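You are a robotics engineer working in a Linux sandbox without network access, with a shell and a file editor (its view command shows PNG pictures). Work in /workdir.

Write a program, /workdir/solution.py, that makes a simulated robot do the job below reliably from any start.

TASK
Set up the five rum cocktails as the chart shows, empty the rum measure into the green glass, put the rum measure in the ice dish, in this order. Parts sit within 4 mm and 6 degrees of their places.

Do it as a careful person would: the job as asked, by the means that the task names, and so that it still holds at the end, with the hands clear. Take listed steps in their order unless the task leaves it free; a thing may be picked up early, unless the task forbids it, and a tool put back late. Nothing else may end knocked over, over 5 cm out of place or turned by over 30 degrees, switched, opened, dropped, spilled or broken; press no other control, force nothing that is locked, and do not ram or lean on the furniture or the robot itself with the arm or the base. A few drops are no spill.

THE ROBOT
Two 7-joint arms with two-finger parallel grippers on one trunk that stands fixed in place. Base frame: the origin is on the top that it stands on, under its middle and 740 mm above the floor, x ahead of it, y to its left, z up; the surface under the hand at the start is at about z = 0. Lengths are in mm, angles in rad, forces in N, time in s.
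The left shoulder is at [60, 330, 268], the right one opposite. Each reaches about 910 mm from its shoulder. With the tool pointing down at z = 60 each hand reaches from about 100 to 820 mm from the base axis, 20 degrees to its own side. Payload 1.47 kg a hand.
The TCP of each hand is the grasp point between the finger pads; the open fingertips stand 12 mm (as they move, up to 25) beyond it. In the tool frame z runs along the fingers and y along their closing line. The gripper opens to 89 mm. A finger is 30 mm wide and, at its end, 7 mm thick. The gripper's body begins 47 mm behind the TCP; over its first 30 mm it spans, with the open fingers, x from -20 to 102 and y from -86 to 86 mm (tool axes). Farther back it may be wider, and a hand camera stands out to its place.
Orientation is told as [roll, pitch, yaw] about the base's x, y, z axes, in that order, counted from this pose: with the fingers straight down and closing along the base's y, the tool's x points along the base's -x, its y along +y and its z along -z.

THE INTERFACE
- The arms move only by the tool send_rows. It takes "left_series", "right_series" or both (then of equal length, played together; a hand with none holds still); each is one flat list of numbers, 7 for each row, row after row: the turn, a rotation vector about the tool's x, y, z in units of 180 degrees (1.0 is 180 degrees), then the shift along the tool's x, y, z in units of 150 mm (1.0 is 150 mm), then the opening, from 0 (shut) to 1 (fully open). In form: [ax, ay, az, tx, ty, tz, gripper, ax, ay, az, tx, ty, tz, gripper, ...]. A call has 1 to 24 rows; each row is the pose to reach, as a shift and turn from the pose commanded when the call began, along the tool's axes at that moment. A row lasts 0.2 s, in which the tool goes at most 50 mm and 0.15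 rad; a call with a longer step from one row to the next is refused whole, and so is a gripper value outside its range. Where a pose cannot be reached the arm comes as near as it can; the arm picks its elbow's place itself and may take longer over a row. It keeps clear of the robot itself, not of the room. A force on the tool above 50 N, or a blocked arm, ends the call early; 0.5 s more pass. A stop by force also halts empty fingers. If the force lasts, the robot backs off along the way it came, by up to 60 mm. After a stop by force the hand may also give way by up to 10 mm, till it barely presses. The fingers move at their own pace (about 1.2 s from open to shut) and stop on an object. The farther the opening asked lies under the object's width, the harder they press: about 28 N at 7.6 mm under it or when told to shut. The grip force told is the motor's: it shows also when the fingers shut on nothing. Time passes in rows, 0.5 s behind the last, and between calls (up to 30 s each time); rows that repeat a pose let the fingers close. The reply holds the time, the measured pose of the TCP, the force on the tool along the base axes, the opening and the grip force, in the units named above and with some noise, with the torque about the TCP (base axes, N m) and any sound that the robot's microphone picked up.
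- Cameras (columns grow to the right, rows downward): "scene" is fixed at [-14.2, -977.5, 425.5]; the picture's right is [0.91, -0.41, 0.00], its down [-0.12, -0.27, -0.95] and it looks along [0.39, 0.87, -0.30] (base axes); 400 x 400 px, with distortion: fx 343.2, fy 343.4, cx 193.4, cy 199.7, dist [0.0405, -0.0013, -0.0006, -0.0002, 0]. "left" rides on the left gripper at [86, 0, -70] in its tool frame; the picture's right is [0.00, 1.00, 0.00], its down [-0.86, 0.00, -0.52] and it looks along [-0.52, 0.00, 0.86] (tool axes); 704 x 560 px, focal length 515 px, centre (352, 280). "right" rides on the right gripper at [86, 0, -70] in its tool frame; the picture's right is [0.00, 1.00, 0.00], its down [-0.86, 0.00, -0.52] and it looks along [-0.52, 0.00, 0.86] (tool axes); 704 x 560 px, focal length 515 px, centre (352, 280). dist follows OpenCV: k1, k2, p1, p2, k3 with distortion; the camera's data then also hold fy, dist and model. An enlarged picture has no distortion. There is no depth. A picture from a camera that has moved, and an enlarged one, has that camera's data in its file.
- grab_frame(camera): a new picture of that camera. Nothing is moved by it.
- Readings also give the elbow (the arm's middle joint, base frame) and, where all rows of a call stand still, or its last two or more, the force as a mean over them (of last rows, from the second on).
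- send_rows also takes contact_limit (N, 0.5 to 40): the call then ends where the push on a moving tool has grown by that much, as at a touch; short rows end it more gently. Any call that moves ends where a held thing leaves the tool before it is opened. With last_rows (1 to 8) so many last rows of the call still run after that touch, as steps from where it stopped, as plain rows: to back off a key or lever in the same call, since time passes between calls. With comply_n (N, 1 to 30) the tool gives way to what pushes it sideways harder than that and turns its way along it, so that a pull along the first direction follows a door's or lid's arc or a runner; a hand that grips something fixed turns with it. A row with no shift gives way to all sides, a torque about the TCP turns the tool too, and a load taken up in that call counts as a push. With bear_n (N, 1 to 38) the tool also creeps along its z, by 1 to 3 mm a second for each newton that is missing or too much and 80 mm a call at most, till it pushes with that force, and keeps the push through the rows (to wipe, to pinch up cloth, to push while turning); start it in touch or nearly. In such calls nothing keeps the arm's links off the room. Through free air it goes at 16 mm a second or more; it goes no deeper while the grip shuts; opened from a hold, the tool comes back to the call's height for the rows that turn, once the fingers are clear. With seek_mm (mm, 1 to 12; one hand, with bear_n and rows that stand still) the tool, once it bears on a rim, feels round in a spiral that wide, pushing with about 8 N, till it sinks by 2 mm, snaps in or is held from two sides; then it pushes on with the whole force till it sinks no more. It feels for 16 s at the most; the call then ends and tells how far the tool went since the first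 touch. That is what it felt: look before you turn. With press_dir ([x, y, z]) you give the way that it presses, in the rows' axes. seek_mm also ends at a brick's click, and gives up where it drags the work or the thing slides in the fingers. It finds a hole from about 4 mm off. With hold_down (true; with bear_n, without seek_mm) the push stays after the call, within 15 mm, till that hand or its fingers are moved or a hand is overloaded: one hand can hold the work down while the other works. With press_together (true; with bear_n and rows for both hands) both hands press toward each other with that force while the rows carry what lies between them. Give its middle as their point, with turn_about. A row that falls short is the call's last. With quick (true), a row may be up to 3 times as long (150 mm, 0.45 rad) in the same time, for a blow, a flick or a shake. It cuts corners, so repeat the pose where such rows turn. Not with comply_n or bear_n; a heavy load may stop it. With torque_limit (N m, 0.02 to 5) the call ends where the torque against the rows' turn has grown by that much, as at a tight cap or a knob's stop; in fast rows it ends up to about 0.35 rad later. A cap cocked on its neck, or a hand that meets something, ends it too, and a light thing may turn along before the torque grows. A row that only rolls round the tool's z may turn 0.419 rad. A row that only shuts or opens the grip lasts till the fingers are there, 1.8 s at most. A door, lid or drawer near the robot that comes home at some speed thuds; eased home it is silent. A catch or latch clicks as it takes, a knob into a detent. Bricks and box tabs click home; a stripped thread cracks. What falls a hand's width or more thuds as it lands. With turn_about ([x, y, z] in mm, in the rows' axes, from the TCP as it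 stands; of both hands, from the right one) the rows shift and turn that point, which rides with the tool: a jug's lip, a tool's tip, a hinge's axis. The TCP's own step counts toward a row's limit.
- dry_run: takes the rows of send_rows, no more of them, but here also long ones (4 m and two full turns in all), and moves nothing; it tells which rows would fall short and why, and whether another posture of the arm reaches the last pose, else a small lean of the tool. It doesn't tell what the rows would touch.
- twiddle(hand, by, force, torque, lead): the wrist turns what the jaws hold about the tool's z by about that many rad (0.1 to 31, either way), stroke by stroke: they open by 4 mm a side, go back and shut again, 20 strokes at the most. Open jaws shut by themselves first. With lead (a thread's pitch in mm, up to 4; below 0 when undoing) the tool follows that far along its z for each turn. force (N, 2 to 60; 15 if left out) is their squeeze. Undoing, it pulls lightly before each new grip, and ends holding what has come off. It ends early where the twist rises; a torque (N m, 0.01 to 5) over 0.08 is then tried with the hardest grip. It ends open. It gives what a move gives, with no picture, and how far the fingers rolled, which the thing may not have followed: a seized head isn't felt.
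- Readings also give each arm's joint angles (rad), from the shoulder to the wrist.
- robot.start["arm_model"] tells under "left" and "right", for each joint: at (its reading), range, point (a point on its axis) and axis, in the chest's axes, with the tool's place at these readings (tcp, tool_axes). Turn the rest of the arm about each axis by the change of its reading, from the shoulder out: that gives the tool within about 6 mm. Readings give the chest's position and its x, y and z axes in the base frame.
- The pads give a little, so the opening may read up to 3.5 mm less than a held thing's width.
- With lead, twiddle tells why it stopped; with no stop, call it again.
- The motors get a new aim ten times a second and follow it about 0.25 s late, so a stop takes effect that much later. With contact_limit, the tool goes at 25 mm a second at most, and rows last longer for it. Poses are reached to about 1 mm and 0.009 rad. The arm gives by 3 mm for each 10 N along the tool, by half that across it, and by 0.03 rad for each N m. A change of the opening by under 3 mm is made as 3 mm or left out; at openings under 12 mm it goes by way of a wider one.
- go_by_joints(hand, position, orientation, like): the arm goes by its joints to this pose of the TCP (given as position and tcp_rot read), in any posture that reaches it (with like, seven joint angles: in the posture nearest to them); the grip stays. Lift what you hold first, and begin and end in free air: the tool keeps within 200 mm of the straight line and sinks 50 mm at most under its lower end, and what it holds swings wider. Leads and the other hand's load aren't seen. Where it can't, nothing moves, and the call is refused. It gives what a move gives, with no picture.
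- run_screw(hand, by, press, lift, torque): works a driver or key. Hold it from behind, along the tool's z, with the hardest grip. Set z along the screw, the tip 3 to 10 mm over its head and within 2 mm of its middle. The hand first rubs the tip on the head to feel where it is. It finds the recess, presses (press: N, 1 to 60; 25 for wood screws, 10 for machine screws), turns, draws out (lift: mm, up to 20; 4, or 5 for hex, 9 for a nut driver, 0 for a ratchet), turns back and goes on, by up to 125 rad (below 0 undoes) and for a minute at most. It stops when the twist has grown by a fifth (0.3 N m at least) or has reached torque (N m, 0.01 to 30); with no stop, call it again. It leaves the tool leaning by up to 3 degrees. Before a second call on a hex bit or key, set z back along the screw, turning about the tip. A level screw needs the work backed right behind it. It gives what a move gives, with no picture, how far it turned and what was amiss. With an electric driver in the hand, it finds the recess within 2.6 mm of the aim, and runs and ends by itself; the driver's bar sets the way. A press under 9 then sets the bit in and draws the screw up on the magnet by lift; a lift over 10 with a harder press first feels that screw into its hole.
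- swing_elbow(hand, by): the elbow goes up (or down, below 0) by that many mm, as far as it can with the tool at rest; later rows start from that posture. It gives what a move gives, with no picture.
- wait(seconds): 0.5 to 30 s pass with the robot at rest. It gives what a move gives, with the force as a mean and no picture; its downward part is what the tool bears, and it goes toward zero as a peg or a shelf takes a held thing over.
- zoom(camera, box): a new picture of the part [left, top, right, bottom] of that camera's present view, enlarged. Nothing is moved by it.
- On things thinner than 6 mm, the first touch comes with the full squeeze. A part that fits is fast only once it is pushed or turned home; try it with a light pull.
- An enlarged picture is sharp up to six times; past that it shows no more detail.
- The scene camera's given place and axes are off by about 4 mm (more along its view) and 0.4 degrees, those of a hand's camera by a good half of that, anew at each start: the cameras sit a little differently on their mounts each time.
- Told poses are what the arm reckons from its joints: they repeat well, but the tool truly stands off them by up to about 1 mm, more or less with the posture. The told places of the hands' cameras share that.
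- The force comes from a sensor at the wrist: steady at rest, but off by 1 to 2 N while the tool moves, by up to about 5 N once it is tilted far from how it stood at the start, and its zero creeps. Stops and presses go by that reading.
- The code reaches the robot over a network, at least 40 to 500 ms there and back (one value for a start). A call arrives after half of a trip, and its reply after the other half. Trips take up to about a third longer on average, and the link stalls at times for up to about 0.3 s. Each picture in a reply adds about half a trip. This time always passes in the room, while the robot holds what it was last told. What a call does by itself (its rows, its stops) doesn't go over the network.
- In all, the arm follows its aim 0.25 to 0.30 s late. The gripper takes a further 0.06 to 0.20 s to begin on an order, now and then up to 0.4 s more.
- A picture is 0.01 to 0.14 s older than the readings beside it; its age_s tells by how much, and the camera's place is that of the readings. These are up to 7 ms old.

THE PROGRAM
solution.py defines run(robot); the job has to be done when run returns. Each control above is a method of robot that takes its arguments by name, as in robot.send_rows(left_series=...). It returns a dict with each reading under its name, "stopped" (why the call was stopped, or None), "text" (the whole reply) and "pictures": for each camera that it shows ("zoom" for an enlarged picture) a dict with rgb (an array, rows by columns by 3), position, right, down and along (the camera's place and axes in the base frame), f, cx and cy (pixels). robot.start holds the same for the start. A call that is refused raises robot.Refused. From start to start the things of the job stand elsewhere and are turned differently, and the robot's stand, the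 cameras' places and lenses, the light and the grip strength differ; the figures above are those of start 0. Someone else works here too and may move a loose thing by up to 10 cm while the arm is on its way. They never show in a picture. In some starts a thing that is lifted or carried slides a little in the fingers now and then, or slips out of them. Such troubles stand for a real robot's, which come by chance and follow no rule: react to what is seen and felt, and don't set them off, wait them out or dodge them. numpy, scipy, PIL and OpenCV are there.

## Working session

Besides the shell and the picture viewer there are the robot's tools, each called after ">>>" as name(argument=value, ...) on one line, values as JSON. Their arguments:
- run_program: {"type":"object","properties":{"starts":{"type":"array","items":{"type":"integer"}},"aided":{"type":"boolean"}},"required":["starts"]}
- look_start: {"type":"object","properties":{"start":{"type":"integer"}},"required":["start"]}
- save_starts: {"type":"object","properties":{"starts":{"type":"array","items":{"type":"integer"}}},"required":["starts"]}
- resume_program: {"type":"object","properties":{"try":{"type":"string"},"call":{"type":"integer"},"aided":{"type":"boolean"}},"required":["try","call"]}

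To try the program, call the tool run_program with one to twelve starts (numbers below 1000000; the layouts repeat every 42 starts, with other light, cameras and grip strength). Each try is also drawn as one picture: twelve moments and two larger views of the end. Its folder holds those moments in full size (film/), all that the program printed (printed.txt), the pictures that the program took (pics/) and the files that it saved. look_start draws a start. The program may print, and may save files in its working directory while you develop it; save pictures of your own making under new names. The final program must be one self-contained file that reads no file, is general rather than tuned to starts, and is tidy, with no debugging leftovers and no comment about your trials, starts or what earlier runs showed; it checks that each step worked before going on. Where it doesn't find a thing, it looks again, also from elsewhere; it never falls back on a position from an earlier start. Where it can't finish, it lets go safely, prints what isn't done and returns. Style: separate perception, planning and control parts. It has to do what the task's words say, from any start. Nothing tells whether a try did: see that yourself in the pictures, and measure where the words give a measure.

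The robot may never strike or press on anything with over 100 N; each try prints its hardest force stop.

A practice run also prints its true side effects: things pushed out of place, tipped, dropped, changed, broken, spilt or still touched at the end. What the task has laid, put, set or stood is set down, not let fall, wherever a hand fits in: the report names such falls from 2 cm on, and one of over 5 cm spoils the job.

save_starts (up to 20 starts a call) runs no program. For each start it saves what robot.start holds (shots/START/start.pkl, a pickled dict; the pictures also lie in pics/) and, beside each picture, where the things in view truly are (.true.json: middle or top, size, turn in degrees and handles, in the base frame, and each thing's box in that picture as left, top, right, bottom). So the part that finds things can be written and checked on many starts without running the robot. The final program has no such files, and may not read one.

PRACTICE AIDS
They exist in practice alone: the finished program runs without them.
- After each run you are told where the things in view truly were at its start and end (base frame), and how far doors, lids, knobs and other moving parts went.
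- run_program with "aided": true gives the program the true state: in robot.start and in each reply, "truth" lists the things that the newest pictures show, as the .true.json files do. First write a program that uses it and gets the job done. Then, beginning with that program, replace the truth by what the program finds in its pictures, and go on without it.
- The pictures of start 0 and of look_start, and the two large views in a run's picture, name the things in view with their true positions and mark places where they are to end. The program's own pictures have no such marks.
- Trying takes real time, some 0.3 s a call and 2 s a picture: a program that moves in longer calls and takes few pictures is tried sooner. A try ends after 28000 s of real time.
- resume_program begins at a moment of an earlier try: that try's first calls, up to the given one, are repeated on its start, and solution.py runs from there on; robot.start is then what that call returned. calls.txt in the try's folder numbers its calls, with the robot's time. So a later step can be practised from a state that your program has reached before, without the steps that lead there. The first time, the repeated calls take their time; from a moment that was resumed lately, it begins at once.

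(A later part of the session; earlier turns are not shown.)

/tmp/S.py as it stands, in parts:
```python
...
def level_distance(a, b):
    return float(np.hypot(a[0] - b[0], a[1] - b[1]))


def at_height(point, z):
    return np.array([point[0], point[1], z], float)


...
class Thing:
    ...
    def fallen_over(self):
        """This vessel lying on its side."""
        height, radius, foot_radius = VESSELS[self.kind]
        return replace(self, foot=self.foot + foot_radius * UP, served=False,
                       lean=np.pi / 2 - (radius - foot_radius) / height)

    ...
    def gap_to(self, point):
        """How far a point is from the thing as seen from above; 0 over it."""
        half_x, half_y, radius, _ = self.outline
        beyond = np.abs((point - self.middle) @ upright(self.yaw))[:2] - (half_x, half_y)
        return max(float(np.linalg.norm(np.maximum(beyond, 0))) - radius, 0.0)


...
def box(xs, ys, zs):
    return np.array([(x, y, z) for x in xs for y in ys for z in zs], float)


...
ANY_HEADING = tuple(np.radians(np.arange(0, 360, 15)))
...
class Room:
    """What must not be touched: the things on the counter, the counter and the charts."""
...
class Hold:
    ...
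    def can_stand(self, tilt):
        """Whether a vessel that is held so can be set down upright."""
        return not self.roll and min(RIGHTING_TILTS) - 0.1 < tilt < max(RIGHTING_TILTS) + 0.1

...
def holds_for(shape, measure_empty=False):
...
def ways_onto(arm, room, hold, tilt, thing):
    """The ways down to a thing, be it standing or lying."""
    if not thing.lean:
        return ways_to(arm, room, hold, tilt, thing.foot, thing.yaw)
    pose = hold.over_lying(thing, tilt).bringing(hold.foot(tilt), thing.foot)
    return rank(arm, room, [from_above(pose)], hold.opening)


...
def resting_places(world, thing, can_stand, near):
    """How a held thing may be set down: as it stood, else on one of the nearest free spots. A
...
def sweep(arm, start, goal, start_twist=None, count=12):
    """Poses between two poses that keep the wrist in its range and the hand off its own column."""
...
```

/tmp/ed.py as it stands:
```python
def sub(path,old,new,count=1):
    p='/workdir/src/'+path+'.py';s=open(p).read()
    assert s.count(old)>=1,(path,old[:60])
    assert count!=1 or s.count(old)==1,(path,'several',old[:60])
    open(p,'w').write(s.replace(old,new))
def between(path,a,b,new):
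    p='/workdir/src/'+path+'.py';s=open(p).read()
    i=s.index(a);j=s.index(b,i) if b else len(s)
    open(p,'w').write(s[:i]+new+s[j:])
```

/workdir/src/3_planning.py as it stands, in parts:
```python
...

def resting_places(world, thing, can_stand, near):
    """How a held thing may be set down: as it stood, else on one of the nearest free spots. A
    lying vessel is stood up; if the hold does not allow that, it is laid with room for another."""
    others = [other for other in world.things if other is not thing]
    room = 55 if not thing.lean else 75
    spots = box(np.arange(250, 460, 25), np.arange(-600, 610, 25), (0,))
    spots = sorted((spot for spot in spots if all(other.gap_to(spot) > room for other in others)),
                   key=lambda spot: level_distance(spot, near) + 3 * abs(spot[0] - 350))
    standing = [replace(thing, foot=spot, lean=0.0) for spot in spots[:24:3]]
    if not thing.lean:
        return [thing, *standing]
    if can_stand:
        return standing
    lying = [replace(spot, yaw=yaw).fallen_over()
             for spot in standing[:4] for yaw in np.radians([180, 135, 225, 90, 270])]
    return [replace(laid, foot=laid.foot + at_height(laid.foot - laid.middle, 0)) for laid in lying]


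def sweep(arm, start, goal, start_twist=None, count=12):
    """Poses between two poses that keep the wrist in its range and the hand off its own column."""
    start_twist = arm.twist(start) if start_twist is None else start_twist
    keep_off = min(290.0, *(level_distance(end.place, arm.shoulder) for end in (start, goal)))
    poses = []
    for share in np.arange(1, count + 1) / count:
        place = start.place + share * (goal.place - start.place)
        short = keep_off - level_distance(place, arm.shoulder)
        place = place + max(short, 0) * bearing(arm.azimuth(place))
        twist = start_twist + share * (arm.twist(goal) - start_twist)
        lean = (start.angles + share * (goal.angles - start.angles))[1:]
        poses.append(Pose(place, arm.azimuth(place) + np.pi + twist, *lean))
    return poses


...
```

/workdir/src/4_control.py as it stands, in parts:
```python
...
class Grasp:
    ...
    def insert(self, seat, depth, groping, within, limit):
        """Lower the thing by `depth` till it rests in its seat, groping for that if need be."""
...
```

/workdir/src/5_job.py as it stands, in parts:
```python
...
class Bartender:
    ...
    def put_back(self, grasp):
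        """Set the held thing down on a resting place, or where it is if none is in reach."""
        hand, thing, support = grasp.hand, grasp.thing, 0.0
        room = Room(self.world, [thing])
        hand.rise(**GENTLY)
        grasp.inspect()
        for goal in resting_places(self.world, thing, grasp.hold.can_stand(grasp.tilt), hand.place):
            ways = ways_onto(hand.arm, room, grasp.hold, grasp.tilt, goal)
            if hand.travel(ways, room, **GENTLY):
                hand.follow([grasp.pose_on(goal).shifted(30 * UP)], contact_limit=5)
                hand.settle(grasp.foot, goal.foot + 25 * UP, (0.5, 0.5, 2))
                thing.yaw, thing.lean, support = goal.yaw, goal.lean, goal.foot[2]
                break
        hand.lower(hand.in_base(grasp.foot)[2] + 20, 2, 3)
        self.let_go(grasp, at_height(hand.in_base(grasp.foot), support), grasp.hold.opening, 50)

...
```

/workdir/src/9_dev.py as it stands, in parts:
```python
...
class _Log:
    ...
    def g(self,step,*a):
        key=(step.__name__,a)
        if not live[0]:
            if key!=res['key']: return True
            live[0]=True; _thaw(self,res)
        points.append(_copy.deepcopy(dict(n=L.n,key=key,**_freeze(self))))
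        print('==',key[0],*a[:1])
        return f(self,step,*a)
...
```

```bash
cd /workdir && cat src/4_control.py && cat src/9_dev.py && cat /tmp/res.sh && cat /tmp/ly.py && cat /tmp/ed.py
```

```text
# ======================================================================================
# Control
# ======================================================================================

ROWS_PER_CALL = 24
TOUCHED = "as much as was asked"  # in the reply to a call that ended at its contact limit
PARKED_JOINTS = (0.43, -1.13, -0.92, 1.96, -0.88, 1.92, 0.87)  # elbow back and out of the way
GENTLY = dict(step=18.0, turn=0.09)


class Hand:
    """One arm with its gripper and camera. It tracks the pose that it last commanded."""

    def __init__(self, robot, side):
        self.robot, self.side = robot, side
        self.arm = Arm(robot.start["arm_model"][side], np.array(robot.start["chest position"]))
        self.outward = np.sign(self.arm.shoulder[1])
        self.opening = FULL_OPENING
        self.parked = False
        self.accept(robot.start)
        picture = robot.start["pictures"][side]
        self.told_camera = self.camera = Camera.as_told(picture, self.place, self.axes)
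        self.finger_pictures = [picture["rgb"]]

    # ---- readings

    def accept(self, reading):
        """Take the measured pose for the commanded one."""
        self.reading = reading
        self.aim_place, self.aim_axes = self.place, self.axes

    def read(self, name):
        return np.array(self.reading[f"{self.side}_{name}"], float)

    @property
    def place(self):
        return self.read("position")

    @property
    def axes(self):
        return Rotation.from_euler("xyz", self.read("tcp_rot")).as_matrix() @ TOOL_DOWN

    @property
    def pose(self):
        """The commanded pose."""
        return Pose.of(self.aim_place, self.aim_axes)

    @property
    def twist(self):
        """Arm.twist of the present pose, on the side of the range where the wrist really is."""
        roll = self.arm.roll_sense * self.read("joint angles")[6]
        return roll + wrap(self.arm.twist(self.pose) - roll)

    def in_tool(self, point):
        return self.axes.T @ (point - self.place)

    def in_base(self, tool_point):
        return self.place + self.axes @ tool_point

    def rest(self, seconds=0.5):
        self.reading = self.robot.wait(seconds=seconds)

    def look(self):
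        """Take a picture. The first few that show the fingers wide open calibrate the camera."""
        rgb = self.robot.grab_frame(camera=self.side)["pictures"][self.side]["rgb"]
        if self.read("width") > FULL_OPENING - 0.5 and len(self.finger_pictures) < 6:
            self.finger_pictures.append(rgb)
            self.camera = calibrated(self.told_camera, self.finger_pictures) or self.camera
        view = View(rgb, self.camera, self.place, self.axes)
        view.hide_fingers(float(self.read("width")))
        return view

    # ---- moves

    def series(self, poses):
        """The rows for the poses. Their turns run on smoothly past half a turn."""
        rows, last = [], np.zeros(3)
        for pose in poses:
            turn = Rotation.from_matrix(self.aim_axes.T @ pose.axes).as_rotvec() / np.pi
            other = turn - 2 * turn / max(np.linalg.norm(turn), 1e-9)
            last = min((turn, other), key=lambda vector: np.linalg.norm(vector - last))
            shift = self.aim_axes.T @ (pose.place - self.aim_place) / 150
            rows += [*last, *shift, self.opening / FULL_OPENING]
        return {f"{self.side}_series": [float(value) for value in rows]}

    def can_follow(self, route, then=()):
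        """Ask the robot whether a route, thinned out to fit a call, and more poses are in reach."""
        stride = -(-len(route) // (ROWS_PER_CALL - len(then)))
        try:
            reply = self.robot.dry_run(**self.series([*route[::-stride][::-1], *then]))
        except self.robot.Refused:
            return False
        return "fall short" not in reply["text"]

    def send(self, poses, **options):
        """Send one call. Returns whether it was ended by the touch that was asked for."""
        start, goal = self.aim_place, poses[-1]
        self.parked = False
        self.reading = self.robot.send_rows(**self.series(poses), **options)
        why = self.reading["stopped"]
        if not why and np.linalg.norm(self.place - goal.place) < 10:
            self.aim_place, self.aim_axes = goal.place, goal.axes
            return False
        if why and TOUCHED in why:
            line = (goal.place - start) / max(np.linalg.norm(goal.place - start), 1e-6)
            self.aim_place = start + line * (line @ (self.place - start))
            if not np.allclose(goal.axes, self.aim_axes, atol=0.01):
                self.aim_axes = self.axes
            return True
        self.accept(self.reading)
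        raise Trouble(why or f"the {self.side} arm fell short")

    def follow(self, poses, step=40.0, turn=0.13, **options):
        """Pass through the poses, easing in and out, by at most `step` mm and `turn` rad a row."""
        path = np.array([[*pose.place, *pose.angles] for pose in [self.pose, *poses]])
        path[:, 3] = np.unwrap(path[:, 3])
        legs = np.diff(path, axis=0)
        effort = np.max([np.linalg.norm(legs[:, :3], axis=1) / step,
                         np.abs(legs[:, 3:]) @ [1, 0.5, 0.5] / turn,
                         np.linalg.norm(legs[:, 3:], axis=1) / turn], 0)
        clock = np.concatenate([[0], np.cumsum(effort + 1e-9)])
        calls = int(clock[-1] // (ROWS_PER_CALL - 4)) + 1
        span = clock[-1] / calls
        pace = np.array([0.4, *np.ones(int(np.ceil(max(span - 0.8, 0)))), 0.4, 0])
        for call in range(calls):
            moments = span * (call + np.cumsum(pace) / pace.sum())
            rows = np.stack([np.interp(moments, clock, column) for column in path.T], 1)
            if self.send([Pose(row[:3], *row[3:]) for row in rows], **options):
                return True
        return False

    def shift(self, by, **options):
        return self.follow([self.pose.shifted(by)], **options)

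    def rise(self, height=CARRY_HEIGHT, **options):
        if self.aim_place[2] < height - 1:
            self.follow([self.pose.raised_to(height)], **options)

    def lower(self, by, limit, step=4.0):
        """Go down until the push grows by `limit`. Returns whether something was touched."""
        return self.shift(-by * UP, step=step, contact_limit=limit)

    def settle(self, tool_point, target, within):
        """Correct the arm's small following error until a point of the tool is at the target.

        The joints ignore very small steps, so each correction is made with a little hop.
        `within` holds the tolerances along the heading, across it and in height.
        """
        frame = np.array([bearing(self.pose.heading), bearing(self.pose.heading + np.pi / 2), UP])
        for attempt in range(8):
            error = target - self.in_base(tool_point)
            if np.all(np.abs(frame @ error) < np.multiply(within, 1 + 0.1 * attempt)):
                break
            goal = self.pose.shifted(error * (1.0 if np.linalg.norm(error) > 1.2 else 0.7))
            self.send([goal.shifted(3 * UP), goal, goal, goal])

    def set_opening(self, opening):
        self.opening = opening
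        self.send([self.pose])

    def holds(self, width):
        return self.read("finger_force") > 1.0 and abs(self.read("width") - width) < 4.0

    # ---- getting about

    def find_route(self, ways, room):
        """The best of the ways that the robot agrees to, and the route to it."""
        options = approaches(self.arm, room, self.pose, self.twist, ways, self.opening)
        for way, route in options[:16]:
            if self.can_follow(route, way.poses[1:] + [way.poses[-1].shifted(-6 * UP)]):
                return way, route
        return None, None

    def lift_elbow(self):
        """The plans count on a high elbow, but the arm lets it sag as the hand turns."""
        height = self.read("elbow")[2]
        sag = self.arm.elbow_height(self.pose) - height
        if sag > 40 and height < 480:
            self.reading = self.robot.swing_elbow(hand=self.side, by=float(sag))
            print("  ELBOW", round(height), round(sag), round(self.read("elbow")[2]))  #dev

    def travel(self, ways, room, **speed):
        """Go to the first pose of one of the ways. Returns that way's poses, or None."""
        self.rise(**speed)
        self.lift_elbow()
        way, route = self.find_route(ways, room)
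        if way:
            self.follow(route, **speed)
            self.lift_elbow()
        return way and way.poses

    def go_by_joints(self, pose, like):
        """Go to a pose with the tool straight down, in a posture like this one."""
        try:
            self.accept(self.robot.go_by_joints(
                hand=self.side, position=[float(value) for value in pose.place],
                orientation=[0.0, 0.0, float(wrap(pose.heading))], like=[float(v) for v in like]))
        except self.robot.Refused:
            return False
        return not self.reading["stopped"]

    def swing(self, pose, like, room):
        """Swing the empty hand by the joints; that is done high up and away from the charts."""
        self.rise()
        x, y, z = self.aim_place
        if z > 300 and x < 420 and self.go_by_joints(pose, like):
            return True
        for place in np.array([(np.clip(x, 330, 400), y, 330), (370, self.outward * 200, 330),
                               (350, self.outward * 450, 360)]):
            heading = self.arm.azimuth(place) + np.pi + np.clip(self.twist, -2.6, 2.6)
            if self.travel([Way([Pose(place, heading)])], room) and self.go_by_joints(pose, like):
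                return True
        return False

    def park(self, room):
        if not self.parked:
            spot = Pose(np.array([160.0, self.outward * 700, 340.0]), -self.outward * 1.8)
            self.parked = self.swing(spot, PARKED_JOINTS, room)
            print("park refused") if not self.parked else 0  #dev

    def get_ready(self, room):
        """Come over the counter, with the elbow up."""
        if self.parked or abs(self.read("joint angles")[2]) > 0.9:
            place = np.array([350.0, self.outward * 130, 320.0])
            pose = Pose(place, self.arm.azimuth(place) + np.pi)
            self.swing(pose, self.arm.postures([pose])[0][0], room)
            self.parked = False
        self.rise()


class Grasp:
    """A thing in a hand, or about to be."""

    def __init__(self, hand, plan):
        self.hand, self.thing, self.hold, self.tilt = hand, plan.thing, plan.hold, plan.tilt
        self.foot = plan.hold.foot(plan.tilt)  # of the thing, in the tool's axes
        self.ways = list(plan.ways)  # for each stage that is to come

    @property
    def axes(self):
        """The thing's axes in the tool's."""
        return self.hold.axes(self.tilt)

    def pose_for(self, foot, yaw=None):
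        """The pose near the present one in which the thing stands upright with its foot here."""
        heading = self.hand.pose.heading
        if yaw is not None:
            heading += wrap(yaw - heading, self.hold.turns[1])
        return aimed(heading, self.tilt).bringing(self.foot, foot)

    def pose_on(self, thing):
        """The pose near the present one that holds the thing where and as this one is."""
        if thing.lean:
            return self.hold.over_lying(thing, self.tilt).bringing(self.foot, thing.foot)
        return self.pose_for(thing.foot, thing.yaw)

    def height_over(self, point):
        return self.hand.in_base(self.foot)[2] - point[2]

    def look(self):
        """A view that leaves out the held thing."""
        view = self.hand.look()
        body = self.foot + body_of(self.thing) @ self.axes.T
        view.hide(self.hand.place + body @ self.hand.axes.T)
        return view

    def inspect(self):
        """Look at a held glass or measure, and take note if it has slid in the fingers."""
        if self.thing.kind not in FLOORS or self.tilt < -1.0 or self.hold.roll:
            return None  # there is no view into a mouth
        view = self.hand.look()
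        fit = held_fit(view, self.thing.kind, self.foot, self.axes)
        foot = self.hand.in_tool(fit.origin) * [1, 0, 1]
        tilt = Pose.of(foot, fit.axes.T @ view.tool).tilt
        print("  held", self.axes.T @ (foot - self.foot), round(np.degrees(tilt - self.tilt), 1), f"s{fit.support:.2f}")  #dev
        slid = np.linalg.norm(foot - self.foot) > 3 or abs(tilt - self.tilt) > 0.04
        if slid and fit.support > 0.35:
            self.foot, self.tilt = foot, tilt
            print("  SLID")  #dev
        return view, fit

    def move_to(self, foot):
        """Bring the thing's foot to a spot in the air. If it touches something, it has slid."""
        if self.hand.follow([self.pose_for(foot)], contact_limit=5):
            print("  BUMP", self.hand.in_base(self.foot) - foot)  #dev
            self.hand.shift(10 * UP)
            self.inspect()

    def turn(self, by):
        """Turn the thing where it stands."""
        pose = self.hand.pose
        turned = replace(pose, heading=pose.heading + by)
        foot = pose.place + pose.axes @ self.foot
        self.hand.follow([turned.bringing(self.foot, foot)], turn=0.03)

    def close(self):
        """Go down round the thing and grip it. Returns whether it is in the fingers."""
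        hand, thing, hold = self.hand, self.thing, self.hold
        if hand.lower(self.height_over(thing.foot), 4):
            return False
        hand.settle(self.foot, thing.foot, (1.0, 0.6, 0.7))
        for squeeze in hold.squeezes:
            hand.set_opening(squeeze)
            if hand.holds(hold.width):
                self.foot[[0, 2]] = hand.in_tool(thing.foot)[[0, 2]]
                return True
            hand.set_opening(hold.opening)
        return False

    def insert(self, seat, depth, groping, within, limit):
        """Lower the thing by `depth` till it rests in its seat, groping for that if need be."""
        hand = self.hand
        for _ in range(20):
            self.inspect()
            over = seat + groping.aim() + (depth + 3.5) * UP
            self.move_to(over)
            hand.settle(self.foot, over, within)
            above = hand.pose
            if hand.lower(6.5, 0.7 * limit, 0.55 * limit) and self.height_over(seat) > depth - 2:
                print("  missed", at_height(over - seat, 0), hand.in_base(self.foot) - seat)  #dev
                groping.missed(hand.in_base(self.foot) - seat)
            elif hand.lower(self.height_over(seat) + 5, limit, limit):
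                print("  insert", at_height(over - seat, 0), hand.in_base(self.foot) - seat, hand.read("contact_force"))  #dev
                if self.height_over(seat) < depth / 2:
                    return
            else: print("  no touch")  #dev
            hand.follow([above], step=5)
        raise Trouble(f"the {self.thing.name} does not go into its place")


# ---- development logging
import pickle as _pickle, time as _time, traceback as _tb, dataclasses as _dc, copy as _copy
_run = run
_RESUME = None
class _Log:
    def __init__(s, robot):
        s._r=robot; s.start=robot.start; s.Refused=robot.Refused; s.log=[]; s.n=0; s.t0=_time.time(); s.spent={}
    def __getattr__(s,name):
        def call(**kw):
            t=_time.time()
            try: r=getattr(s._r,name)(**kw)
            except s.Refused as x: print('REFUSED',name,str(x)[:150]); raise
            s.n+=1
            s.spent[name]=s.spent.get(name,0)+_time.time()-t
            e={k:v for k,v in r.items() if k not in('pictures','text')}
            e['call']=name; e['kw']=kw; e['n']=s.n
            e['stack']=[(f.name,f.lineno) for f in _tb.extract_stack() if 'solution' in f.filename][2:-1]
            if name=='dry_run' or r.get('stopped'): e['text']=r['text']
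            e['pics']={c:{k:v for k,v in p.items() if k!='rgb'} for c,p in r.get('pictures',{}).items()}
            s.log.append(e)
            if r.get('stopped') and 'as much as was asked' not in r['stopped']: print('STOP',r['stopped'])
            for k in r:
                if 'sound' in k or 'heard' in k or 'micro' in k: print('SOUND',k,r[k])
            if name=='dry_run' and 'short' in r['text']: print('DRY',r['text'][r['text'].find('('):][:70])
            return r
        return call
def _freeze(b):
    return dict(things=[_dc.asdict(t) for t in b.world.things],last={k:_dc.asdict(t) for k,t in b.world.last_seen.items()},poured=b.world.measure_empty,
        hands=[dict(cam=_dc.asdict(h.camera),told=_dc.asdict(h.told_camera),**{k:getattr(h,k) for k in('opening','parked','aim_place','aim_axes')}) for h in b.hands])
def _thaw(b,res):
    b.world.things=[Thing(**t) for t in res['things']]; b.world.last_seen={k:Thing(**t) for k,t in res['last'].items()}; b.world.measure_empty=res['poured']
    for h,d in zip(b.hands,res['hands']):
        h.camera=Camera(**d.pop('cam')); h.told_camera=Camera(**d.pop('told')); h.finger_pictures=[0]*9; h.__dict__.update(d)
def run(robot):
    import builtins,sys
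    np.set_printoptions(precision=2,suppress=True)
    L=_Log(robot); out=[]; pr=builtins.print; points=[]; res=_pickle.loads(_RESUME) if _RESUME else None; live=[not res]
    if res:
        L.start={**res['start'],**robot.start}; L.n=res['n']
        L.start['pictures']={k:dict(rgb=0,position=np.zeros(3),right=UP,down=UP,along=UP,f=1,cx=0,cy=0) for k in('left','right')}
    f=Bartender.attempt
    def g(self,step,*a):
        key=(step.__name__,a)
        if not live[0]:
            if key!=res['key']: return True
            live[0]=True; _thaw(self,res)
        points.append(_copy.deepcopy(dict(n=L.n,key=key,**_freeze(self))))
        print('==',key[0],*a[:1])
        return f(self,step,*a)
    Bartender.attempt=g
    builtins.print=lambda *a,**k: out.append(f'[{L.n}] '+' '.join(str(x) for x in a))
    try: _run(L)
    except Exception: out.append('EXC '+' < '.join(f'{f.name}:{f.lineno}' for f in _tb.extract_tb(sys.exc_info()[2])[:1:-1])[:300]+' '+repr(sys.exc_info()[1]))
    finally:
        builtins.print=pr
        out.append(f'real {_time.time()-L.t0:.0f}s '+str({k:round(v) for k,v in L.spent.items()}))
        open('log.txt','w').write('\n'.join(out)+'\n')
        print('\n'.join(o[:200] for o in [o for o in out[:-2] if 'Trouble' in o or 'STOP' in o][:3]+out[-2:-1]))
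        _pickle.dump({'start':{k:v for k,v in L.start.items() if k!='pictures'},'log':L.log,'points':points},open('log.pkl','wb'))
_DROPS = None
_ONLY = None
def _sabotage():
    rng=[None]; count={}
    go=Bartender.go_on; ins=Grasp.insert; att=Bartender.attempt
    def drop(g,route):
        h=g.hand
        w=h.opening; h.opening=min(g.hold.width+12,88); h.follow(route or [h.pose]*1); h.set_opening(h.opening); h.rest(0.5); h.rise(); h.set_opening(w)
        print('DROP',g.thing.name,h.in_base(g.foot)); raise Trouble('practice drop')
    def due(g):
        if rng[0] is None: rng[0]=np.random.default_rng(int(abs(g.hand.robot.start['left_position'][0])*10)+_DROPS.get('seed',0))
        n=g.thing.name
        if n not in count: count[n]=rng[0].random()<_DROPS.get(g.thing.kind,0) and rng[0].choice(['way','way','way','seat'] if g.thing.kind=='glass' else ['way'])
        return count[n]
    def go_on(self,g,**k):
        if self.grasp is g and not g.thing.lean and due(g)=='way' and (g.thing.kind!='measure' or self.world.measure_empty):
            count[g.thing.name]=False
            way,route=g.hand.find_route(g.ways[0],Room(self.world,[g.thing]))
            k=int(rng[0].integers(1,len(route)))
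            if _DROPS.get('tip'):
                clear=lambda p:min(t.gap_to(p.place) for t in self.world.things if t is not g.thing)
                spot=resting_places(self.world,g.thing,True,route[k].place+[*rng[0].normal(0,60,2),0])[1]
                P=[Pose(at_height(spot.foot,200),h,-0.2*np.sign(g.tilt)) for h in ANY_HEADING]
                W=rank(g.hand.arm,Room(self.world,[g.thing]),[[p,p.raised_to(110)] for p in P],60)
                ps=g.hand.travel([W[i] for i in rng[0].permutation(len(W))],Room(self.world,[g.thing])); g.hand.follow(ps[1:]); drop(g,None)
            g.hand.follow(route[:k]); drop(g,route[k:k+1])
        return go(self,g,**k)
    def insert(g,*a):
        if due(g)=='seat':
            count[g.thing.name]=False; g.hand.shift(np.array([*rng[0].normal(0,6,2),rng[0].uniform(0,25)])); drop(g,None)
        return ins(g,*a)
    Bartender.go_on=go_on; Grasp.insert=insert
    if _ONLY: Bartender.attempt=lambda self,step,*a: att(self,step,*a) if step.__name__ in _ONLY else True
if _DROPS: _sabotage()
_LOST = None
if _LOST:
    _thaw0=_thaw
    def _thaw(b,res):
        _thaw0(b,res); w=b.world
        t=min((t for t in w.things if t.name==_LOST[0] and not t.served),key=lambda t:level_distance(t.foot,_LOST[2]))
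        t.foot=at_height(_LOST[1],w.floor_at(at_height(_LOST[1],0),45)); w.forget(t)
        for h in b.hands: h.accept(h.robot.start); h.parked=False
# res.sh RUN CALL DROPS ONLY
cd /workdir && python3 tools/build.py dev - runs/$1 $2 && sed -i "s/^_DROPS = None/_DROPS = $3/; s/^_ONLY = None/_ONLY = $4/" solution.py
import sys,types,pickle,numpy as np,time
sys.path.insert(0,'/workdir/tools')
from layout import world_of
from dataclasses import replace
def mod(d):
    S=types.ModuleType('S'+d);sys.modules[S.__name__]=S
    exec(''.join(open(f'/workdir/{d}/{p}.py').read() for p in('1_facts','2a_core','2b_find','3_planning')),S.__dict__);return S
S=mod('src')
C={k:sorted(v)[0] for k,v in pickle.load(open('/tmp/charts.pkl','rb')).items()}
OK=[s for s in range(42) if s not in(1,19,22,25,27,29,34,35,37)]
def case(i):
    rng=np.random.default_rng(i);s=OK[rng.integers(len(OK))];w=world_of(S,s);k=rng.integers(5)
    for c in S.COLOURS[:k]: g=w.get(c+' glass');g.foot=w.well(c);g.served=True
    g=w.get(S.COLOURS[k]+' glass');w.things.remove(g)
    cf=min([C[q][0] for q in C if q[0]==s] or [645])-96.5
    def blocked(p,r):
        if p[0]>cf-r*0.7 or min(np.hypot(p[0]-60,abs(p[1])-330)-60,np.hypot(p[0],p[1])-50)<r: return True
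        return any(t.gap_to(p)<(r if t.outline[3]>r else np.sqrt(r*r-(r-t.outline[3])**2)) for t in w.things)
    def hit(a,b): return [blocked(a+(b-a)*f,25.5+3.5*f) if 0.1<f<0.9 else any(blocked(a+(b-a)*f+o*np.cross([0,0,1],(b-a)/82),2) for o in(-22,0,22)) for f in(0,.2,.35,.5,.65,.8,1)]
    for _ in range(200):
        p=S.at_height(g.foot+rng.uniform(0,1)*(w.well(g.colour)-g.foot)+rng.normal(0,40,3),0);y=rng.uniform(0,6.283)
        a=p-41*S.bearing(y);b=p+41*S.bearing(y)
        if not any(hit(a,b)): break
    d=rng.choice([-1,1]);turned=0
    for _ in range(int(rng.uniform(0,250))):
        u=(b-a)/82;n=d*np.cross([0,0,1],u)
        for da,db in((.93,1.07),(0,1),(1,0)):
            a2,b2=a+n*da,b+n*db;m=(a2+b2)/2;u2=(b2-a2)/np.linalg.norm(b2-a2);a2,b2=m-41*u2,m+41*u2
            if not any(hit(a2,b2)) and (da*db or turned<30): a,b=a2,b2;turned+=not da*db;break
        else: break
    t=S.Thing('glass',a,np.arctan2(*(b-a)[[1,0]]),g.colour).fallen_over();w.add(t)
    return s,w,t
if __name__=='__main__':
  for i in range(int(sys.argv[1]),int(sys.argv[2])):
    s,w,t=case(i)
    st=pickle.load(open(f'/workdir/shots/{s}/start.pkl','rb'))
    arms=[S.Arm(st['arm_model'][k],np.array(st['chest position'])) for k in('left','right')]
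    P=S.plans_for(arms,w,[t],[]);p=P and max(P,key=lambda p:p.merit)
    print(i,s,t.middle[:2].round(),round(np.degrees(t.yaw)),'side',sum(not q.hold.roll for q in P),'ends',sum(bool(q.hold.roll) for q in P),*(('E' if p.hold.roll else 'S',p.tilt,round(p.hold.cost,1),round(p.merit,2)) if p else ('NONE',)),flush=True)
def sub(path,old,new,count=1):
    p='/workdir/src/'+path+'.py';s=open(p).read()
    assert s.count(old)>=1,(path,old[:60])
    assert count!=1 or s.count(old)==1,(path,'several',old[:60])
    open(p,'w').write(s.replace(old,new))
def between(path,a,b,new):
    p='/workdir/src/'+path+'.py';s=open(p).read()
    i=s.index(a);j=s.index(b,i) if b else len(s)
    open(p,'w').write(s[:i]+new+s[j:])
```

```bash
cd /workdir && cat src/1_facts.py src/2a_core.py
```

```text
"""Five rum cocktails: glasses onto the tasting board, ice, fruit, then the rum.

The file has five parts: facts and geometry, perception, planning, control, and the job.
Lengths are in mm, angles in rad and forces in N; places are in the robot's base frame.
"""
from collections import Counter
from copy import copy
from dataclasses import dataclass, replace
from functools import cached_property
from itertools import islice, product

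import cv2
import numpy as np
from scipy import optimize
from scipy.spatial.transform import Rotation

# ======================================================================================
# Facts and geometry
# ======================================================================================

# The chart, in the order of the names on the board: glass, fruit, and the turn of the ice
# block against the board as the top view draws it (None: no ice).
CHART = (
    ("green", "lime", np.radians(0)),
    ("blue", "lime", np.radians(25)),
    ("orange", "orange", np.radians(50)),
    ("yellow", "pineapple", None),
    ("red", "lemon", None),
)
COLOURS = tuple(row[0] for row in CHART)
STANDING = ("board", "dish", "rack", "measure", *(f"{colour} glass" for colour in COLOURS))
NEEDED = Counter([*STANDING, *(row[1] for row in CHART),
                  *("ice" for row in CHART if row[2] is not None)])
FRUIT_BEARING = np.radians(30)  # where on the rim the top view draws the fruit

BOARD_HALF, BOARD_TOP = (240.0, 56.0), 22.0
WELL_PITCH, WELL_OFFSET, WELL_RADIUS, WELL_FLOOR = 92.0, 12.0, 26.8, 13.0
LABEL_OFFSET, LABEL_HALF = -40.0, (42.0, 9.6)
GLASS_HEIGHT, GLASS_RADIUS, RIM_RADIUS = 82.0, 29.0, 27.9
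FOOT_RADIUS, GLASS_FLOOR = 25.5, 14.5
ICE_SIDE = 31.0
DISH_HALF, DISH_TOP, DISH_FLOOR = 67.5, 14.0, 4.0
MEASURE_HEIGHT, MEASURE_RADIUS, MEASURE_FOOT_RADIUS = 56.0, 21.5, 17.0
RACK_HALF, RACK_TOP, RACK_FLOOR, RACK_PITCH = (34.0, 88.0), 17.0, 5.0, 34.0
FRUIT_THICKNESS, SLIT_RADIUS = 7.0, 26.9  # the latter: where the slit goes over a glass's wall
FRUIT_SIZES = {  # width, height and depth of the slit
    "lime": (44.0, 43.0, 24.5),
    "lemon": (50.0, 49.0, 27.5),
    "orange": (56.0, 55.0, 30.5),
    "pineapple": (50.0, 44.0, 24.0),
}
VESSELS = {  # height, and the radii of the rim and of the foot
    "glass": (GLASS_HEIGHT, GLASS_RADIUS, FOOT_RADIUS),
    "measure": (MEASURE_HEIGHT, MEASURE_RADIUS, MEASURE_FOOT_RADIUS),
}
VESSEL_SIZE = 45.0  # about that of either
HOLDERS = {"ice": "dish", **dict.fromkeys(FRUIT_SIZES, "rack")}

COUNTER = np.array([310.0, 0.0, 0.0]), (300.0, 860.0)  # middle and span of where things may be
CHART_FOOT, CHART_LEAN, CHART_HEIGHT = 500.0, np.radians(20), 265.0  # the charts stand behind this

FULL_OPENING, FINGER_WIDTH = 88.9, 30.0
CAMERA_PLACE = np.array([85.7, 0.2, -70.6])  # in the tool's axes
CAMERA_SLANT = 0.544  # between the camera's view and the fingers
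TOOL_DOWN = np.diag([-1.0, 1.0, -1.0])
UP = np.array([0.0, 0.0, 1.0])


class Trouble(Exception):
    """A step did not work out."""


def wrap(angle, period=2 * np.pi):
    return (angle + period / 2) % period - period / 2


def bearing(angle):
    """The level unit vector (or vectors) at this angle."""
    return np.stack([np.cos(angle), np.sin(angle), np.zeros_like(angle, float)], -1)


def upright(yaw):
    """The axes (columns) of something that stands upright."""
    return np.stack([bearing(yaw), bearing(yaw + np.pi / 2), UP], 1)


def yaw_of(axes):
    return float(np.arctan2(-axes[0, 1], axes[1, 1]))


def level_distance(a, b):
    return float(np.hypot(a[0] - b[0], a[1] - b[1]))


def at_height(point, z):
    return np.array([point[0], point[1], z], float)


def tip_reach(opening):
    """How far the fingertips stand beyond the TCP; they swing on parallel links."""
    return float(np.sqrt(55.0**2 - (opening / 2 - 9.0) ** 2) - 30.0)


@dataclass(frozen=True)
class Pose:
    """A pose of the TCP. The camera looks toward `heading`; a positive `tilt` raises the camera
    over the fingers; `roll` takes the closing line out of level."""

    place: np.ndarray
    heading: float
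    tilt: float = 0.0
    roll: float = 0.0

    @staticmethod
    def of(place, axes):
        return Pose(place, *Rotation.from_matrix(axes @ TOOL_DOWN).as_euler("ZYX"))

    @cached_property
    def axes(self):
        return Rotation.from_euler("ZYX", self.angles).as_matrix() @ TOOL_DOWN

    @property
    def angles(self):
        return np.array([self.heading, self.tilt, self.roll])

    def shifted(self, by):
        return replace(self, place=self.place + by)

    def raised_to(self, z):
        return replace(self, place=at_height(self.place, z))

    def bringing(self, tool_point, target):
        """This pose, shifted so that a point given in the tool's axes is at the target."""
        return replace(self, place=target - self.axes @ tool_point)


def aimed(heading, tilt=0.0, roll=0.0):
    return Pose(np.zeros(3), heading, tilt, roll)


@dataclass(eq=False)
class Thing:
    """Something on the counter: the middle of its underside, and its turn."""

    kind: str
    foot: np.ndarray
    yaw: float = 0.0
    colour: str = None  # of a glass
    served: bool = False  # it is on the board, or in or on a glass there
    lean: float = 0.0  # of a vessel that has fallen over, with its mouth toward the yaw

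    @property
    def name(self):
        return f"{self.colour} glass" if self.colour else self.kind

    @property
    def shape(self):
        return f"lying {self.kind}" if self.lean else self.kind

    @property
    def axes(self):
        return Rotation.from_euler("ZY", [self.yaw, self.lean]).as_matrix()

    def point(self, x, y, z=0.0):
        return self.foot + self.axes @ (x, y, z)

    def placed(self, points):
        """Points that are given in the thing's own axes."""
        return self.foot + points @ self.axes.T

    def fallen_over(self):
        """This vessel lying on its side."""
        height, radius, foot_radius = VESSELS[self.kind]
        return replace(self, foot=self.foot + foot_radius * UP, served=False,
                       lean=np.pi / 2 - (radius - foot_radius) / height)

    @property
    def middle(self):
        """The middle of the outline."""
        return self.point(0, 0, VESSELS[self.kind][0] / 2) if self.lean else self.foot

    @property
    def outline(self):
        """Half length, half width and corner radius as seen from above, and the top's height."""
        if self.kind in VESSELS:
            height, radius, _ = VESSELS[self.kind]
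            shape = (height / 2, radius, 0, radius + 4) if self.lean else (0, 0, radius, height)
        elif self.kind in FRUIT_SIZES:
            width, height, _ = FRUIT_SIZES[self.kind]
            shape = width / 2, FRUIT_THICKNESS / 2, 0, height
        else:
            shape = {"board": (*BOARD_HALF, 0, BOARD_TOP), "rack": (*RACK_HALF, 0, RACK_TOP),
                     "dish": (DISH_HALF, DISH_HALF, 0, DISH_TOP),
                     "ice": (ICE_SIDE / 2, ICE_SIDE / 2, 0, ICE_SIDE)}[self.kind]
        return *shape[:3], self.foot[2] + shape[3]

    def gap_to(self, point):
        """How far a point is from the thing as seen from above; 0 over it."""
        half_x, half_y, radius, _ = self.outline
        beyond = np.abs((point - self.middle) @ upright(self.yaw))[:2] - (half_x, half_y)
        return max(float(np.linalg.norm(np.maximum(beyond, 0))) - radius, 0.0)


class World:
    """What is known about the things on the counter."""

    def __init__(self):
        self.things = []
        self.last_seen = {}  # things that have gone missing, by name
        self.failed_grips = []  # their poses; something unknown may be in the way there
        self.measure_empty = False

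    def get(self, name):
        return next((thing for thing in self.things if thing.name == name), None)

    def loose(self, name):
        """The things of this name that have not been served yet."""
        return [thing for thing in self.things if thing.name == name and not thing.served]

    def unserved(self, name):
        """How many things of this name are still to be served."""
        return NEEDED[name] - sum(thing.served for thing in self.things if thing.name == name)

    def lacks(self, names):
        """Those of the names of which a thing has gone missing, or is needed and not at hand."""
        return [name for name in names
                if name in self.last_seen or (self.unserved(name) and not self.loose(name))]

    def well(self, colour):
        along = (COLOURS.index(colour) - 2) * WELL_PITCH
        return self.get("board").point(along, WELL_OFFSET, WELL_FLOOR)

    def holder(self, thing):
        """The dish or the rack, for ice or fruit that is still in it."""
        holder = self.get(HOLDERS.get(thing.kind))
        return holder if holder and not thing.served and holder.gap_to(thing.foot) == 0 else None

    def floor_at(self, point, size):
        """The height of what would carry a small thing of this size at a place."""
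        board, dish = self.get("board"), self.get("dish")
        if board and board.gap_to(point) < size / 3:
            off_well = min(level_distance(point, self.well(colour)) for colour in COLOURS)
            return WELL_FLOOR if off_well < WELL_RADIUS - size / 2 else BOARD_TOP
        return DISH_FLOOR if dish and dish.gap_to(point) == 0 else 0.0

    def load_of(self, thing):
        """What lies in the dish or the rack, or has been served on the board."""
        if thing.kind == "board":
            return [other for other in self.things if other.served]
        return [other for other in self.things if self.holder(other) is thing]

    def served_with(self, glass, kind):
        """The ice in a glass, or the fruit on it."""
        return next((thing for thing in self.things if thing.served and thing.kind == kind
                     and level_distance(thing.foot, glass.foot) < WELL_PITCH / 2), None)

    def move(self, thing, found):
        """A thing has been seen better, or elsewhere; its load goes along with it."""
        for moved in [*self.load_of(thing), thing]:
            moved.foot = found.point(*(moved.foot - thing.foot) @ upright(thing.yaw))
            moved.yaw += found.yaw - thing.yaw

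    def forget(self, thing):
        """A thing is not where it was thought to be. A holder and its load go together."""
        holder = self.holder(thing) or thing
        for gone in [holder, *self.load_of(holder), thing]:
            if gone in self.things and (gone is thing or not gone.served):
                self.things.remove(gone)
                self.last_seen[gone.name] = gone
        self.last_seen[thing.name] = thing

    def add(self, thing):
        was = self.last_seen.pop(thing.name, None)
        if was and thing.kind == "board":
            self.move(was, thing)
        self.things.append(thing)


# ======================================================================================
# Perception
# ======================================================================================


def ring(radius, z, x=0.0, y=0.0, corners=48):
    return radius * bearing(np.arange(corners) * 2 * np.pi / corners) + [x, y, z]


def plate(half, z, x=0.0, y=0.0, rounding=0.0):
    """The corners of a level rectangle."""
    round_ = ring(rounding, z, x, y, 32)
    angles = (np.arange(32) + 0.5) * np.pi / 16
    return round_ + np.sign(bearing(angles)) * [half[0] - rounding, half[1] - rounding, 0]


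def box(xs, ys, zs):
    return np.array([(x, y, z) for x in xs for y in ys for z in zs], float)


@dataclass
class Camera:
    """A hand's camera: its place and its axes (rows: right, down, along) in the tool's axes."""

    place: np.ndarray
    axes: np.ndarray
    focal: float
    middle: np.ndarray

    @staticmethod
    def as_told(picture, tcp, tool):
        axes = np.array([picture[name] for name in ("right", "down", "along")])
        return Camera(tool.T @ (picture["position"] - tcp), axes @ tool, picture["f"],
                      np.array([picture["cx"], picture["cy"]]) - 0.5)


class View:
    """A picture of a hand's camera, and where it was taken from."""

    def __init__(self, rgb, camera, tcp, tool):
        self.camera, self.tcp, self.tool = camera, tcp, tool
        self.eye, self.axes = tcp + tool @ camera.place, camera.axes @ tool.T
        self.rgb = cv2.GaussianBlur(np.asarray(rgb, np.float32), (0, 0), 0.6)
        self.clear = np.pad(np.ones(np.subtract(self.rgb.shape[:2], 4), np.float32), 2)

    def project(self, points):
        """The pixels of points; those behind the camera come to lie far outside the picture."""
        seen = (points - self.eye) @ self.axes.T
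        rays = seen[..., :2] / np.maximum(seen[..., 2:], 1.0)
        return np.clip(self.camera.middle + self.camera.focal * rays, -1e4, 1e4)

    def hide(self, points, margin=4):
        """Leave out what a convex solid covers."""
        hull = cv2.convexHull(self.project(points).round().astype(np.int32))
        cv2.fillConvexPoly(self.clear, hull, 0)
        cv2.polylines(self.clear, [hull], True, 0, 2 * margin)

    def hide_fingers(self, opening):
        tip, half = tip_reach(opening), opening / 2
        for side in (-1, 1):
            for reach_x, thickness, backs in ((15, 8, (1, 30)), (15, 9, (17, 45)),
                                              (14, 22, (38, 60))):
                part = box((-reach_x, reach_x), (side * half, side * (half + thickness)),
                           tip - np.array(backs))
                self.hide(self.tcp + part @ self.tool.T)

    def sample(self, image, pixels):
        grid = pixels.reshape(len(pixels), -1, 2).astype(np.float32)
        values = cv2.remap(image, grid, None, cv2.INTER_LINEAR)
        return values.reshape(pixels.shape[:-1] + image.shape[2:])

    def pixel_size(self, point):
        return max(float((point - self.eye) @ self.axes[2]), 40.0) / self.camera.focal

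    def outline(self, solids, step=6.0):
        """Points along the silhouettes of convex solids, about `step` pixels apart.

        A solid is its corners and its shade: 1 if it is lighter than what surrounds it, -1 if
        darker, else 0. Returns the points, the silhouette's direction there, and the shades.
        """
        points, directions, shades = [], [], []
        for corners, shade in solids:
            pixels = self.project(corners)
            order = [0, 1]
            if len(corners) > 2:
                order = cv2.convexHull(pixels.astype(np.float32), returnPoints=False)[:, 0]
                order = [*order, order[0]]
            legs = np.linalg.norm(np.diff(pixels[order], axis=0), axis=1)
            run = np.concatenate([[0], np.cumsum(legs + 1e-6)])
            count = int(np.clip(run[-1] / step, 4, 300))
            at = (np.arange(count) + 0.5) * run[-1] / count
            leg = np.searchsorted(run, at) - 1
            direction = np.diff(corners[order], axis=0)[leg]
            share = (at - run[leg]) / np.diff(run)[leg]
            points.append(corners[order][leg] + share[:, None] * direction)
            directions.append(direction / (np.linalg.norm(direction, axis=1, keepdims=True) + 1e-9))
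            shades.append(np.full(count, shade))
        return np.vstack(points), np.vstack(directions), np.concatenate(shades)

    def edges_near(self, pixels, inward, shades, reach):
        """For each pixel, the offset of the clearest edge within reach, and its clearness."""
        offsets = np.arange(-reach - 1.5, reach + 1.75, 0.5)
        across = pixels[:, None] + offsets[:, None] * inward[:, None]
        along = (inward @ [[0, 1], [-1, 0]])[:, None]
        lines = [self.sample(self.rgb, across + shift * along) for shift in (-1.5, 0, 1.5)]
        profile = np.mean(lines, 0)
        change = profile[:, 4:] - profile[:, :-4]
        strength = np.linalg.norm(change, axis=2)
        strength *= change.sum(2) * shades[:, None] >= 0
        before, here, after = strength[:, :-2], strength[:, 1:-1], strength[:, 2:]
        aslant = np.linalg.norm(lines[2] - lines[0], axis=2)[:, 3:-3]
        clearness = here**2 / (here**2 + 14.0**2 + aslant**2) * (here >= before) * (here > after)
        sharpness = np.maximum(2 * here - before - after, 1e-6)
        offsets = offsets[3:-3] + 0.25 * (after - before) / sharpness
        best = np.argmax(clearness * np.sqrt(here) * np.exp(-0.5 * (offsets / reach) ** 2), 1)
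        rows = np.arange(len(best))
        return np.clip(offsets[rows, best], -reach, reach), clearness[rows, best]


@dataclass
class Fit:
    """Where a model lies in a view, and how well the picture bears it out."""

    origin: np.ndarray
    axes: np.ndarray
    support: float = 0.0  # the share of the visible outline that lies on an edge
    visible: float = 0.0  # the share of the outline that is in sight


def align(view, solids, origin, axes, leeway, reaches=(5, 3, 2, 1.5)):
    """Move a model onto the picture's edges. `leeway` tells how far it may be off at the
    outset, along and about its own axes; `reaches` are the search widths in pixels."""
    leeway = np.array([*leeway, 0.4])  # the last unknown: blur makes dark things look thinner
    state, fit = np.zeros(7), Fit(origin, axes)
    for reach in reaches:
        placed = [(fit.origin + corners @ fit.axes.T, shade) for corners, shade in solids]
        points, directions, shades = view.outline(placed)
        seen = view.sample(view.clear, view.project(points)) > 0.99
        if seen.sum() < 8:
            return Fit(origin, axes)
        points, directions, shades = points[seen], directions[seen], shades[seen]
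        pixels = view.project(points)
        inward = (view.project(points + 0.1 * directions) - pixels) @ [[0, 1], [-1, 0]]
        inward /= np.linalg.norm(inward, axis=1, keepdims=True) + 1e-9
        offsets, clearness = view.edges_near(pixels, inward, shades, reach)
        motions = [*axes.T, *(np.cross(axis, points - fit.origin) for axis in axes.T)]
        slopes = [((view.project(points + 1e-3 * motion) - pixels) * inward).sum(1) * 1e3
                  for motion in motions]
        slopes = np.stack([*slopes, shades], 1) * leeway
        wanted = offsets + slopes[:, :6] @ state[:6]
        for width in np.geomspace(reach, max(reach / 3, 0.7), 5):
            misfit = wanted - slopes @ state
            weights = clearness / (1 + (misfit / width) ** 2) ** 2
            state = np.linalg.solve(slopes.T * weights @ slopes + 2 * np.eye(7),
                                    slopes.T @ (weights * wanted))
        motion = (state * leeway)[:6]
        support = np.mean(clearness * np.exp(-0.5 * ((wanted - slopes @ state) / 0.8) ** 2))
        fit = Fit(origin + axes @ motion[:3], axes @ Rotation.from_rotvec(motion[3:]).as_matrix(),
                  float(support), float(seen.mean()))
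    return fit


FINGER_EDGES = np.array([  # the silhouette of a wide open finger, in the tool's axes
    [(15.0, 53.15, -24.0), (15.0, 53.05, -8.0)], [(15.0, 52.15, -4.0), (15.0, 52.15, 9.0)],
    [(15.0, 51.0, 10.5), (15.0, 47.5, 10.5)], [(11.0, 44.45, 10.55), (-10.0, 44.45, 10.5)],
    [(-14.1, 44.45, 6.0), (-14.1, 44.45, -15.0)],
])


def calibrated(camera, pictures):
    """Correct a camera's told place by where it sees the wide open fingers. In the mean of
    pictures from several places only the fingers are sharp."""
    view = View(np.mean(pictures, 0), camera, np.zeros(3), np.eye(3))
    edges = [(edge, -1) for edge in (*FINGER_EDGES * [1, -1, 1], *FINGER_EDGES[:, ::-1])]
    leeway = (3, 3, 3, 0.004, 0.004, 0.004)
    fits = [align(view, edges, start, np.eye(3), leeway, (16, 8, 4, 2))
            for start in box((-4, 0, 4), (-2.5, 2.5), (0,))]
    fit = align(view, edges, max(fits, key=lambda fit: fit.support).origin, np.eye(3), leeway)
    if fit.support < 0.4:
        return None
    return replace(camera, place=fit.axes.T @ (camera.place - fit.origin),
                   axes=camera.axes @ fit.axes)
```

```bash
cd /workdir && cp -r src src_bak8 && cat > /tmp/e1.py <<'EOF'
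import sys; sys.path.insert(0,'/tmp')
from ed import *
between('3_planning','def resting_places(','def sweep(','''def resting_places(arm, world, thing, can_stand, near):
    """How a held thing may be set down: as it stood, else on one of the nearest free spots. A
    lying vessel is stood up; if the hold does not allow that, it is laid ready for one that does."""
    others = [other for other in world.things if other is not thing]
    gap = 55 if not thing.lean else 75
    spots = box(np.arange(250, 460, 25), np.arange(-600, 610, 25), (0,))
    spots = sorted((spot for spot in spots if all(other.gap_to(spot) > gap for other in others)),
                   key=lambda spot: level_distance(spot, near) + 3 * abs(spot[0] - 350))
    standing = [replace(thing, foot=spot, lean=0.0) for spot in spots[:24:3]]
    if not thing.lean:
        return [thing, *standing]
    if can_stand:
        return standing
    room, hold, ranked = Room(world, [thing]), holds_for(thing.shape)[0], []
    for spot, yaw in product(standing, ANY_HEADING[::3]):
        laid = replace(spot, yaw=yaw).fallen_over()
        laid.foot = laid.foot + at_height(laid.foot - laid.middle, 0)
        ranked += [(way.merit, laid) for way in ways_onto(arm, room, hold, hold.tilts[0], laid)]
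    return [laid for _, laid in sorted(ranked, key=lambda entry: -entry[0])]


''')
sub('5_job','''        for goal in resting_places(self.world, thing, grasp.hold.can_stand(grasp.tilt), hand.place):
''','''        can_stand = grasp.hold.can_stand(grasp.tilt)
        for goal in resting_places(hand.arm, self.world, thing, can_stand, hand.place):
''')
sub('9_dev','resting_places(self.world,g.thing','resting_places(g.hand.arm,self.world,g.thing')
EOF
python3 /tmp/e1.py; cat runs/046*/log.txt | cut -c1-170 | head -70; grep -l "plan .* -0.8 \|plan .* -0.65 " runs/04*/log.txt
```

```text
[183] == place_glass orange
[189] plan right 0.0 0.26
[193]   stands out 0.89
[193]   loc orange glass [ 1.09 -0.58 -1.07] 1.0 s0.36 m0.42 v1.00
[195]   stands out 0.84
[195]   loc orange glass [-0.3  -0.38  0.02] -1.9 s0.45 m0.48 v1.00
[209]   stands out 0.84
[209]   loc orange glass [-0.93  2.03 -0.43] -0.5 s0.43 m0.39 v1.00
[211] plan right -0.8 1.12
[215]   stands out 0.94
[215]   loc orange glass [ 0.06 -0.01 -1.59] 0.6 s0.49 m0.35 v1.00
[217]   stands out 0.93
[217]   loc orange glass [-0.42  0.19  1.73] 0.3 s0.42 m0.39 v0.78
[219] Trouble: the fingers do not get hold of the orange glass.
[227] cand glass [248.09  59.57] 0.33 False
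[227] found board 222 -42 -86; dish 246 347 81; rack 250 -384 112; measure 416 413 0; ice 211 322 81; ice 221 381 69; ice 280 371 87; orange 313 -358 112; lemon 282 -371 
[233] cand glass [225.03  47.98] 0.49 False
[233] cand glass [220.93  44.74] 0.39 False
[233] cand glass [213.88 142.76] 0.32 False
[233] found board 222 -42 -86; dish 246 347 81; rack 250 -384 112; measure 416 413 0; ice 211 322 81; ice 221 381 69; ice 280 371 87; orange 313 -358 112; lemon 282 -371 
[233]   on top [621.62  70.78   0.  ] 0.12
[233]   on top [599.92 286.97   0.  ] 0.13
[233]   on top [274.44 -53.12  22.  ] 0.01
[233]   on top [209.53 270.83   0.  ] 0.1
[233]   lying [([350.0, 153.0, 27.0], np.float64(0.46)), ([662.0, 258.0, 27.0], np.float64(0.12)), ([260.0, 2.0, 49.0], np.float64(0.13)), ([255.0, -74.0, 49.0], np.float
[239]   stands out 0.97
[239]   loc orange glass [-1.58 -0.29 -1.17] 0.4 s0.46 m0.37 v1.00
[244] plan right -1.55 0.92
[248]   stands out 0.86
[248]   loc orange glass [ 0.05 -1.22 -2.52] -0.4 s0.47 m0.56 v1.00
[250]   stands out 0.94
[250]   loc orange glass [ 0.3   0.28 -0.39] 0.2 s0.46 m0.62 v1.00
[264]   stands out 0.94
[264]   loc orange glass [-1.3  -0.24 -2.58] 0.2 s0.42 m0.62 v1.00
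[266] plan right -1.55 0.92
[270]   stands out 0.89
[270]   loc orange glass [ 1.41  0.61 -2.49] -0.1 s0.49 m0.51 v1.00
[272]   stands out 0.95
[272]   loc orange glass [ 0.06 -0.35 -0.21] -0.1 s0.44 m0.58 v1.00
[286]   stands out 0.94
[286]   loc orange glass [-0.03 -2.94 -0.37] 0.3 s0.38 m0.62 v1.00
[288] plan right -1.55 0.92
[292]   stands out 0.86
[292]   loc orange glass [-0.32  0.08 -2.48] 0.0 s0.48 m0.56 v1.00
[294]   stands out 0.99
[294]   loc orange glass [ 0.6   0.23 -0.27] 0.1 s0.44 m0.59 v1.00
[308]   stands out 0.92
[308]   loc orange glass [1.   0.07 2.11] 0.7 s0.50 m0.61 v1.00
[308] Trouble: the orange glass is still on its side.
[310] plan right -1.55 0.92
[314]   stands out 0.89
[314]   loc orange glass [-1.78  0.1  -2.36] -0.0 s0.48 m0.57 v1.00
[316]   stands out 0.96
[316]   loc orange glass [-0.18 -0.67 -1.56] -0.1 s0.44 m0.62 v1.00
[329]   stands out 0.96
[329]   loc orange glass [ 0.74 -1.74  0.14] 1.2 s0.41 m0.58 v1.00
[331] plan right -1.55 0.92
[335]   stands out 0.83
[335]   loc orange glass [-0.5  -0.43 -2.5 ] -0.1 s0.50 m0.55 v1.00
[337]   stands out 0.97
[337]   loc orange glass [-0.3   0.07 -1.39] 0.2 s0.42 m0.60 v1.00
[354]   stands out 0.96
[354]   loc orange glass [-1.33 -2.56 -3.02] 0.6 s0.41 m0.61 v1.00
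[356] plan right -1.55 0.92
[360]   stands out 0.86
[360]   loc orange glass [ 1.58 -0.01 -2.33] 0.3 s0.47 m0.52 v1.00
[362]   stands out 1.0
[362]   loc orange glass [ 0.28 -0.18 -0.31] 0.1 s0.40 m0.60 v1.00
[375]   stands out 0.97
[375]   loc orange glass [ 1.09 -0.03  1.63] 0.3 s0.50 m0.59 v1.00
runs/041_start18/log.txt
runs/041_start44/log.txt
runs/043_start50/log.txt
runs/044_start58/log.txt
runs/044_start59/log.txt
runs/044_start60/log.txt
runs/044_start61/log.txt
runs/044_start62/log.txt
runs/044_start63/log.txt
runs/045_start101/log.txt
runs/045_start102/log.txt
runs/045_start105/log.txt
runs/045_start86/log.txt
runs/046_start98/log.txt
```

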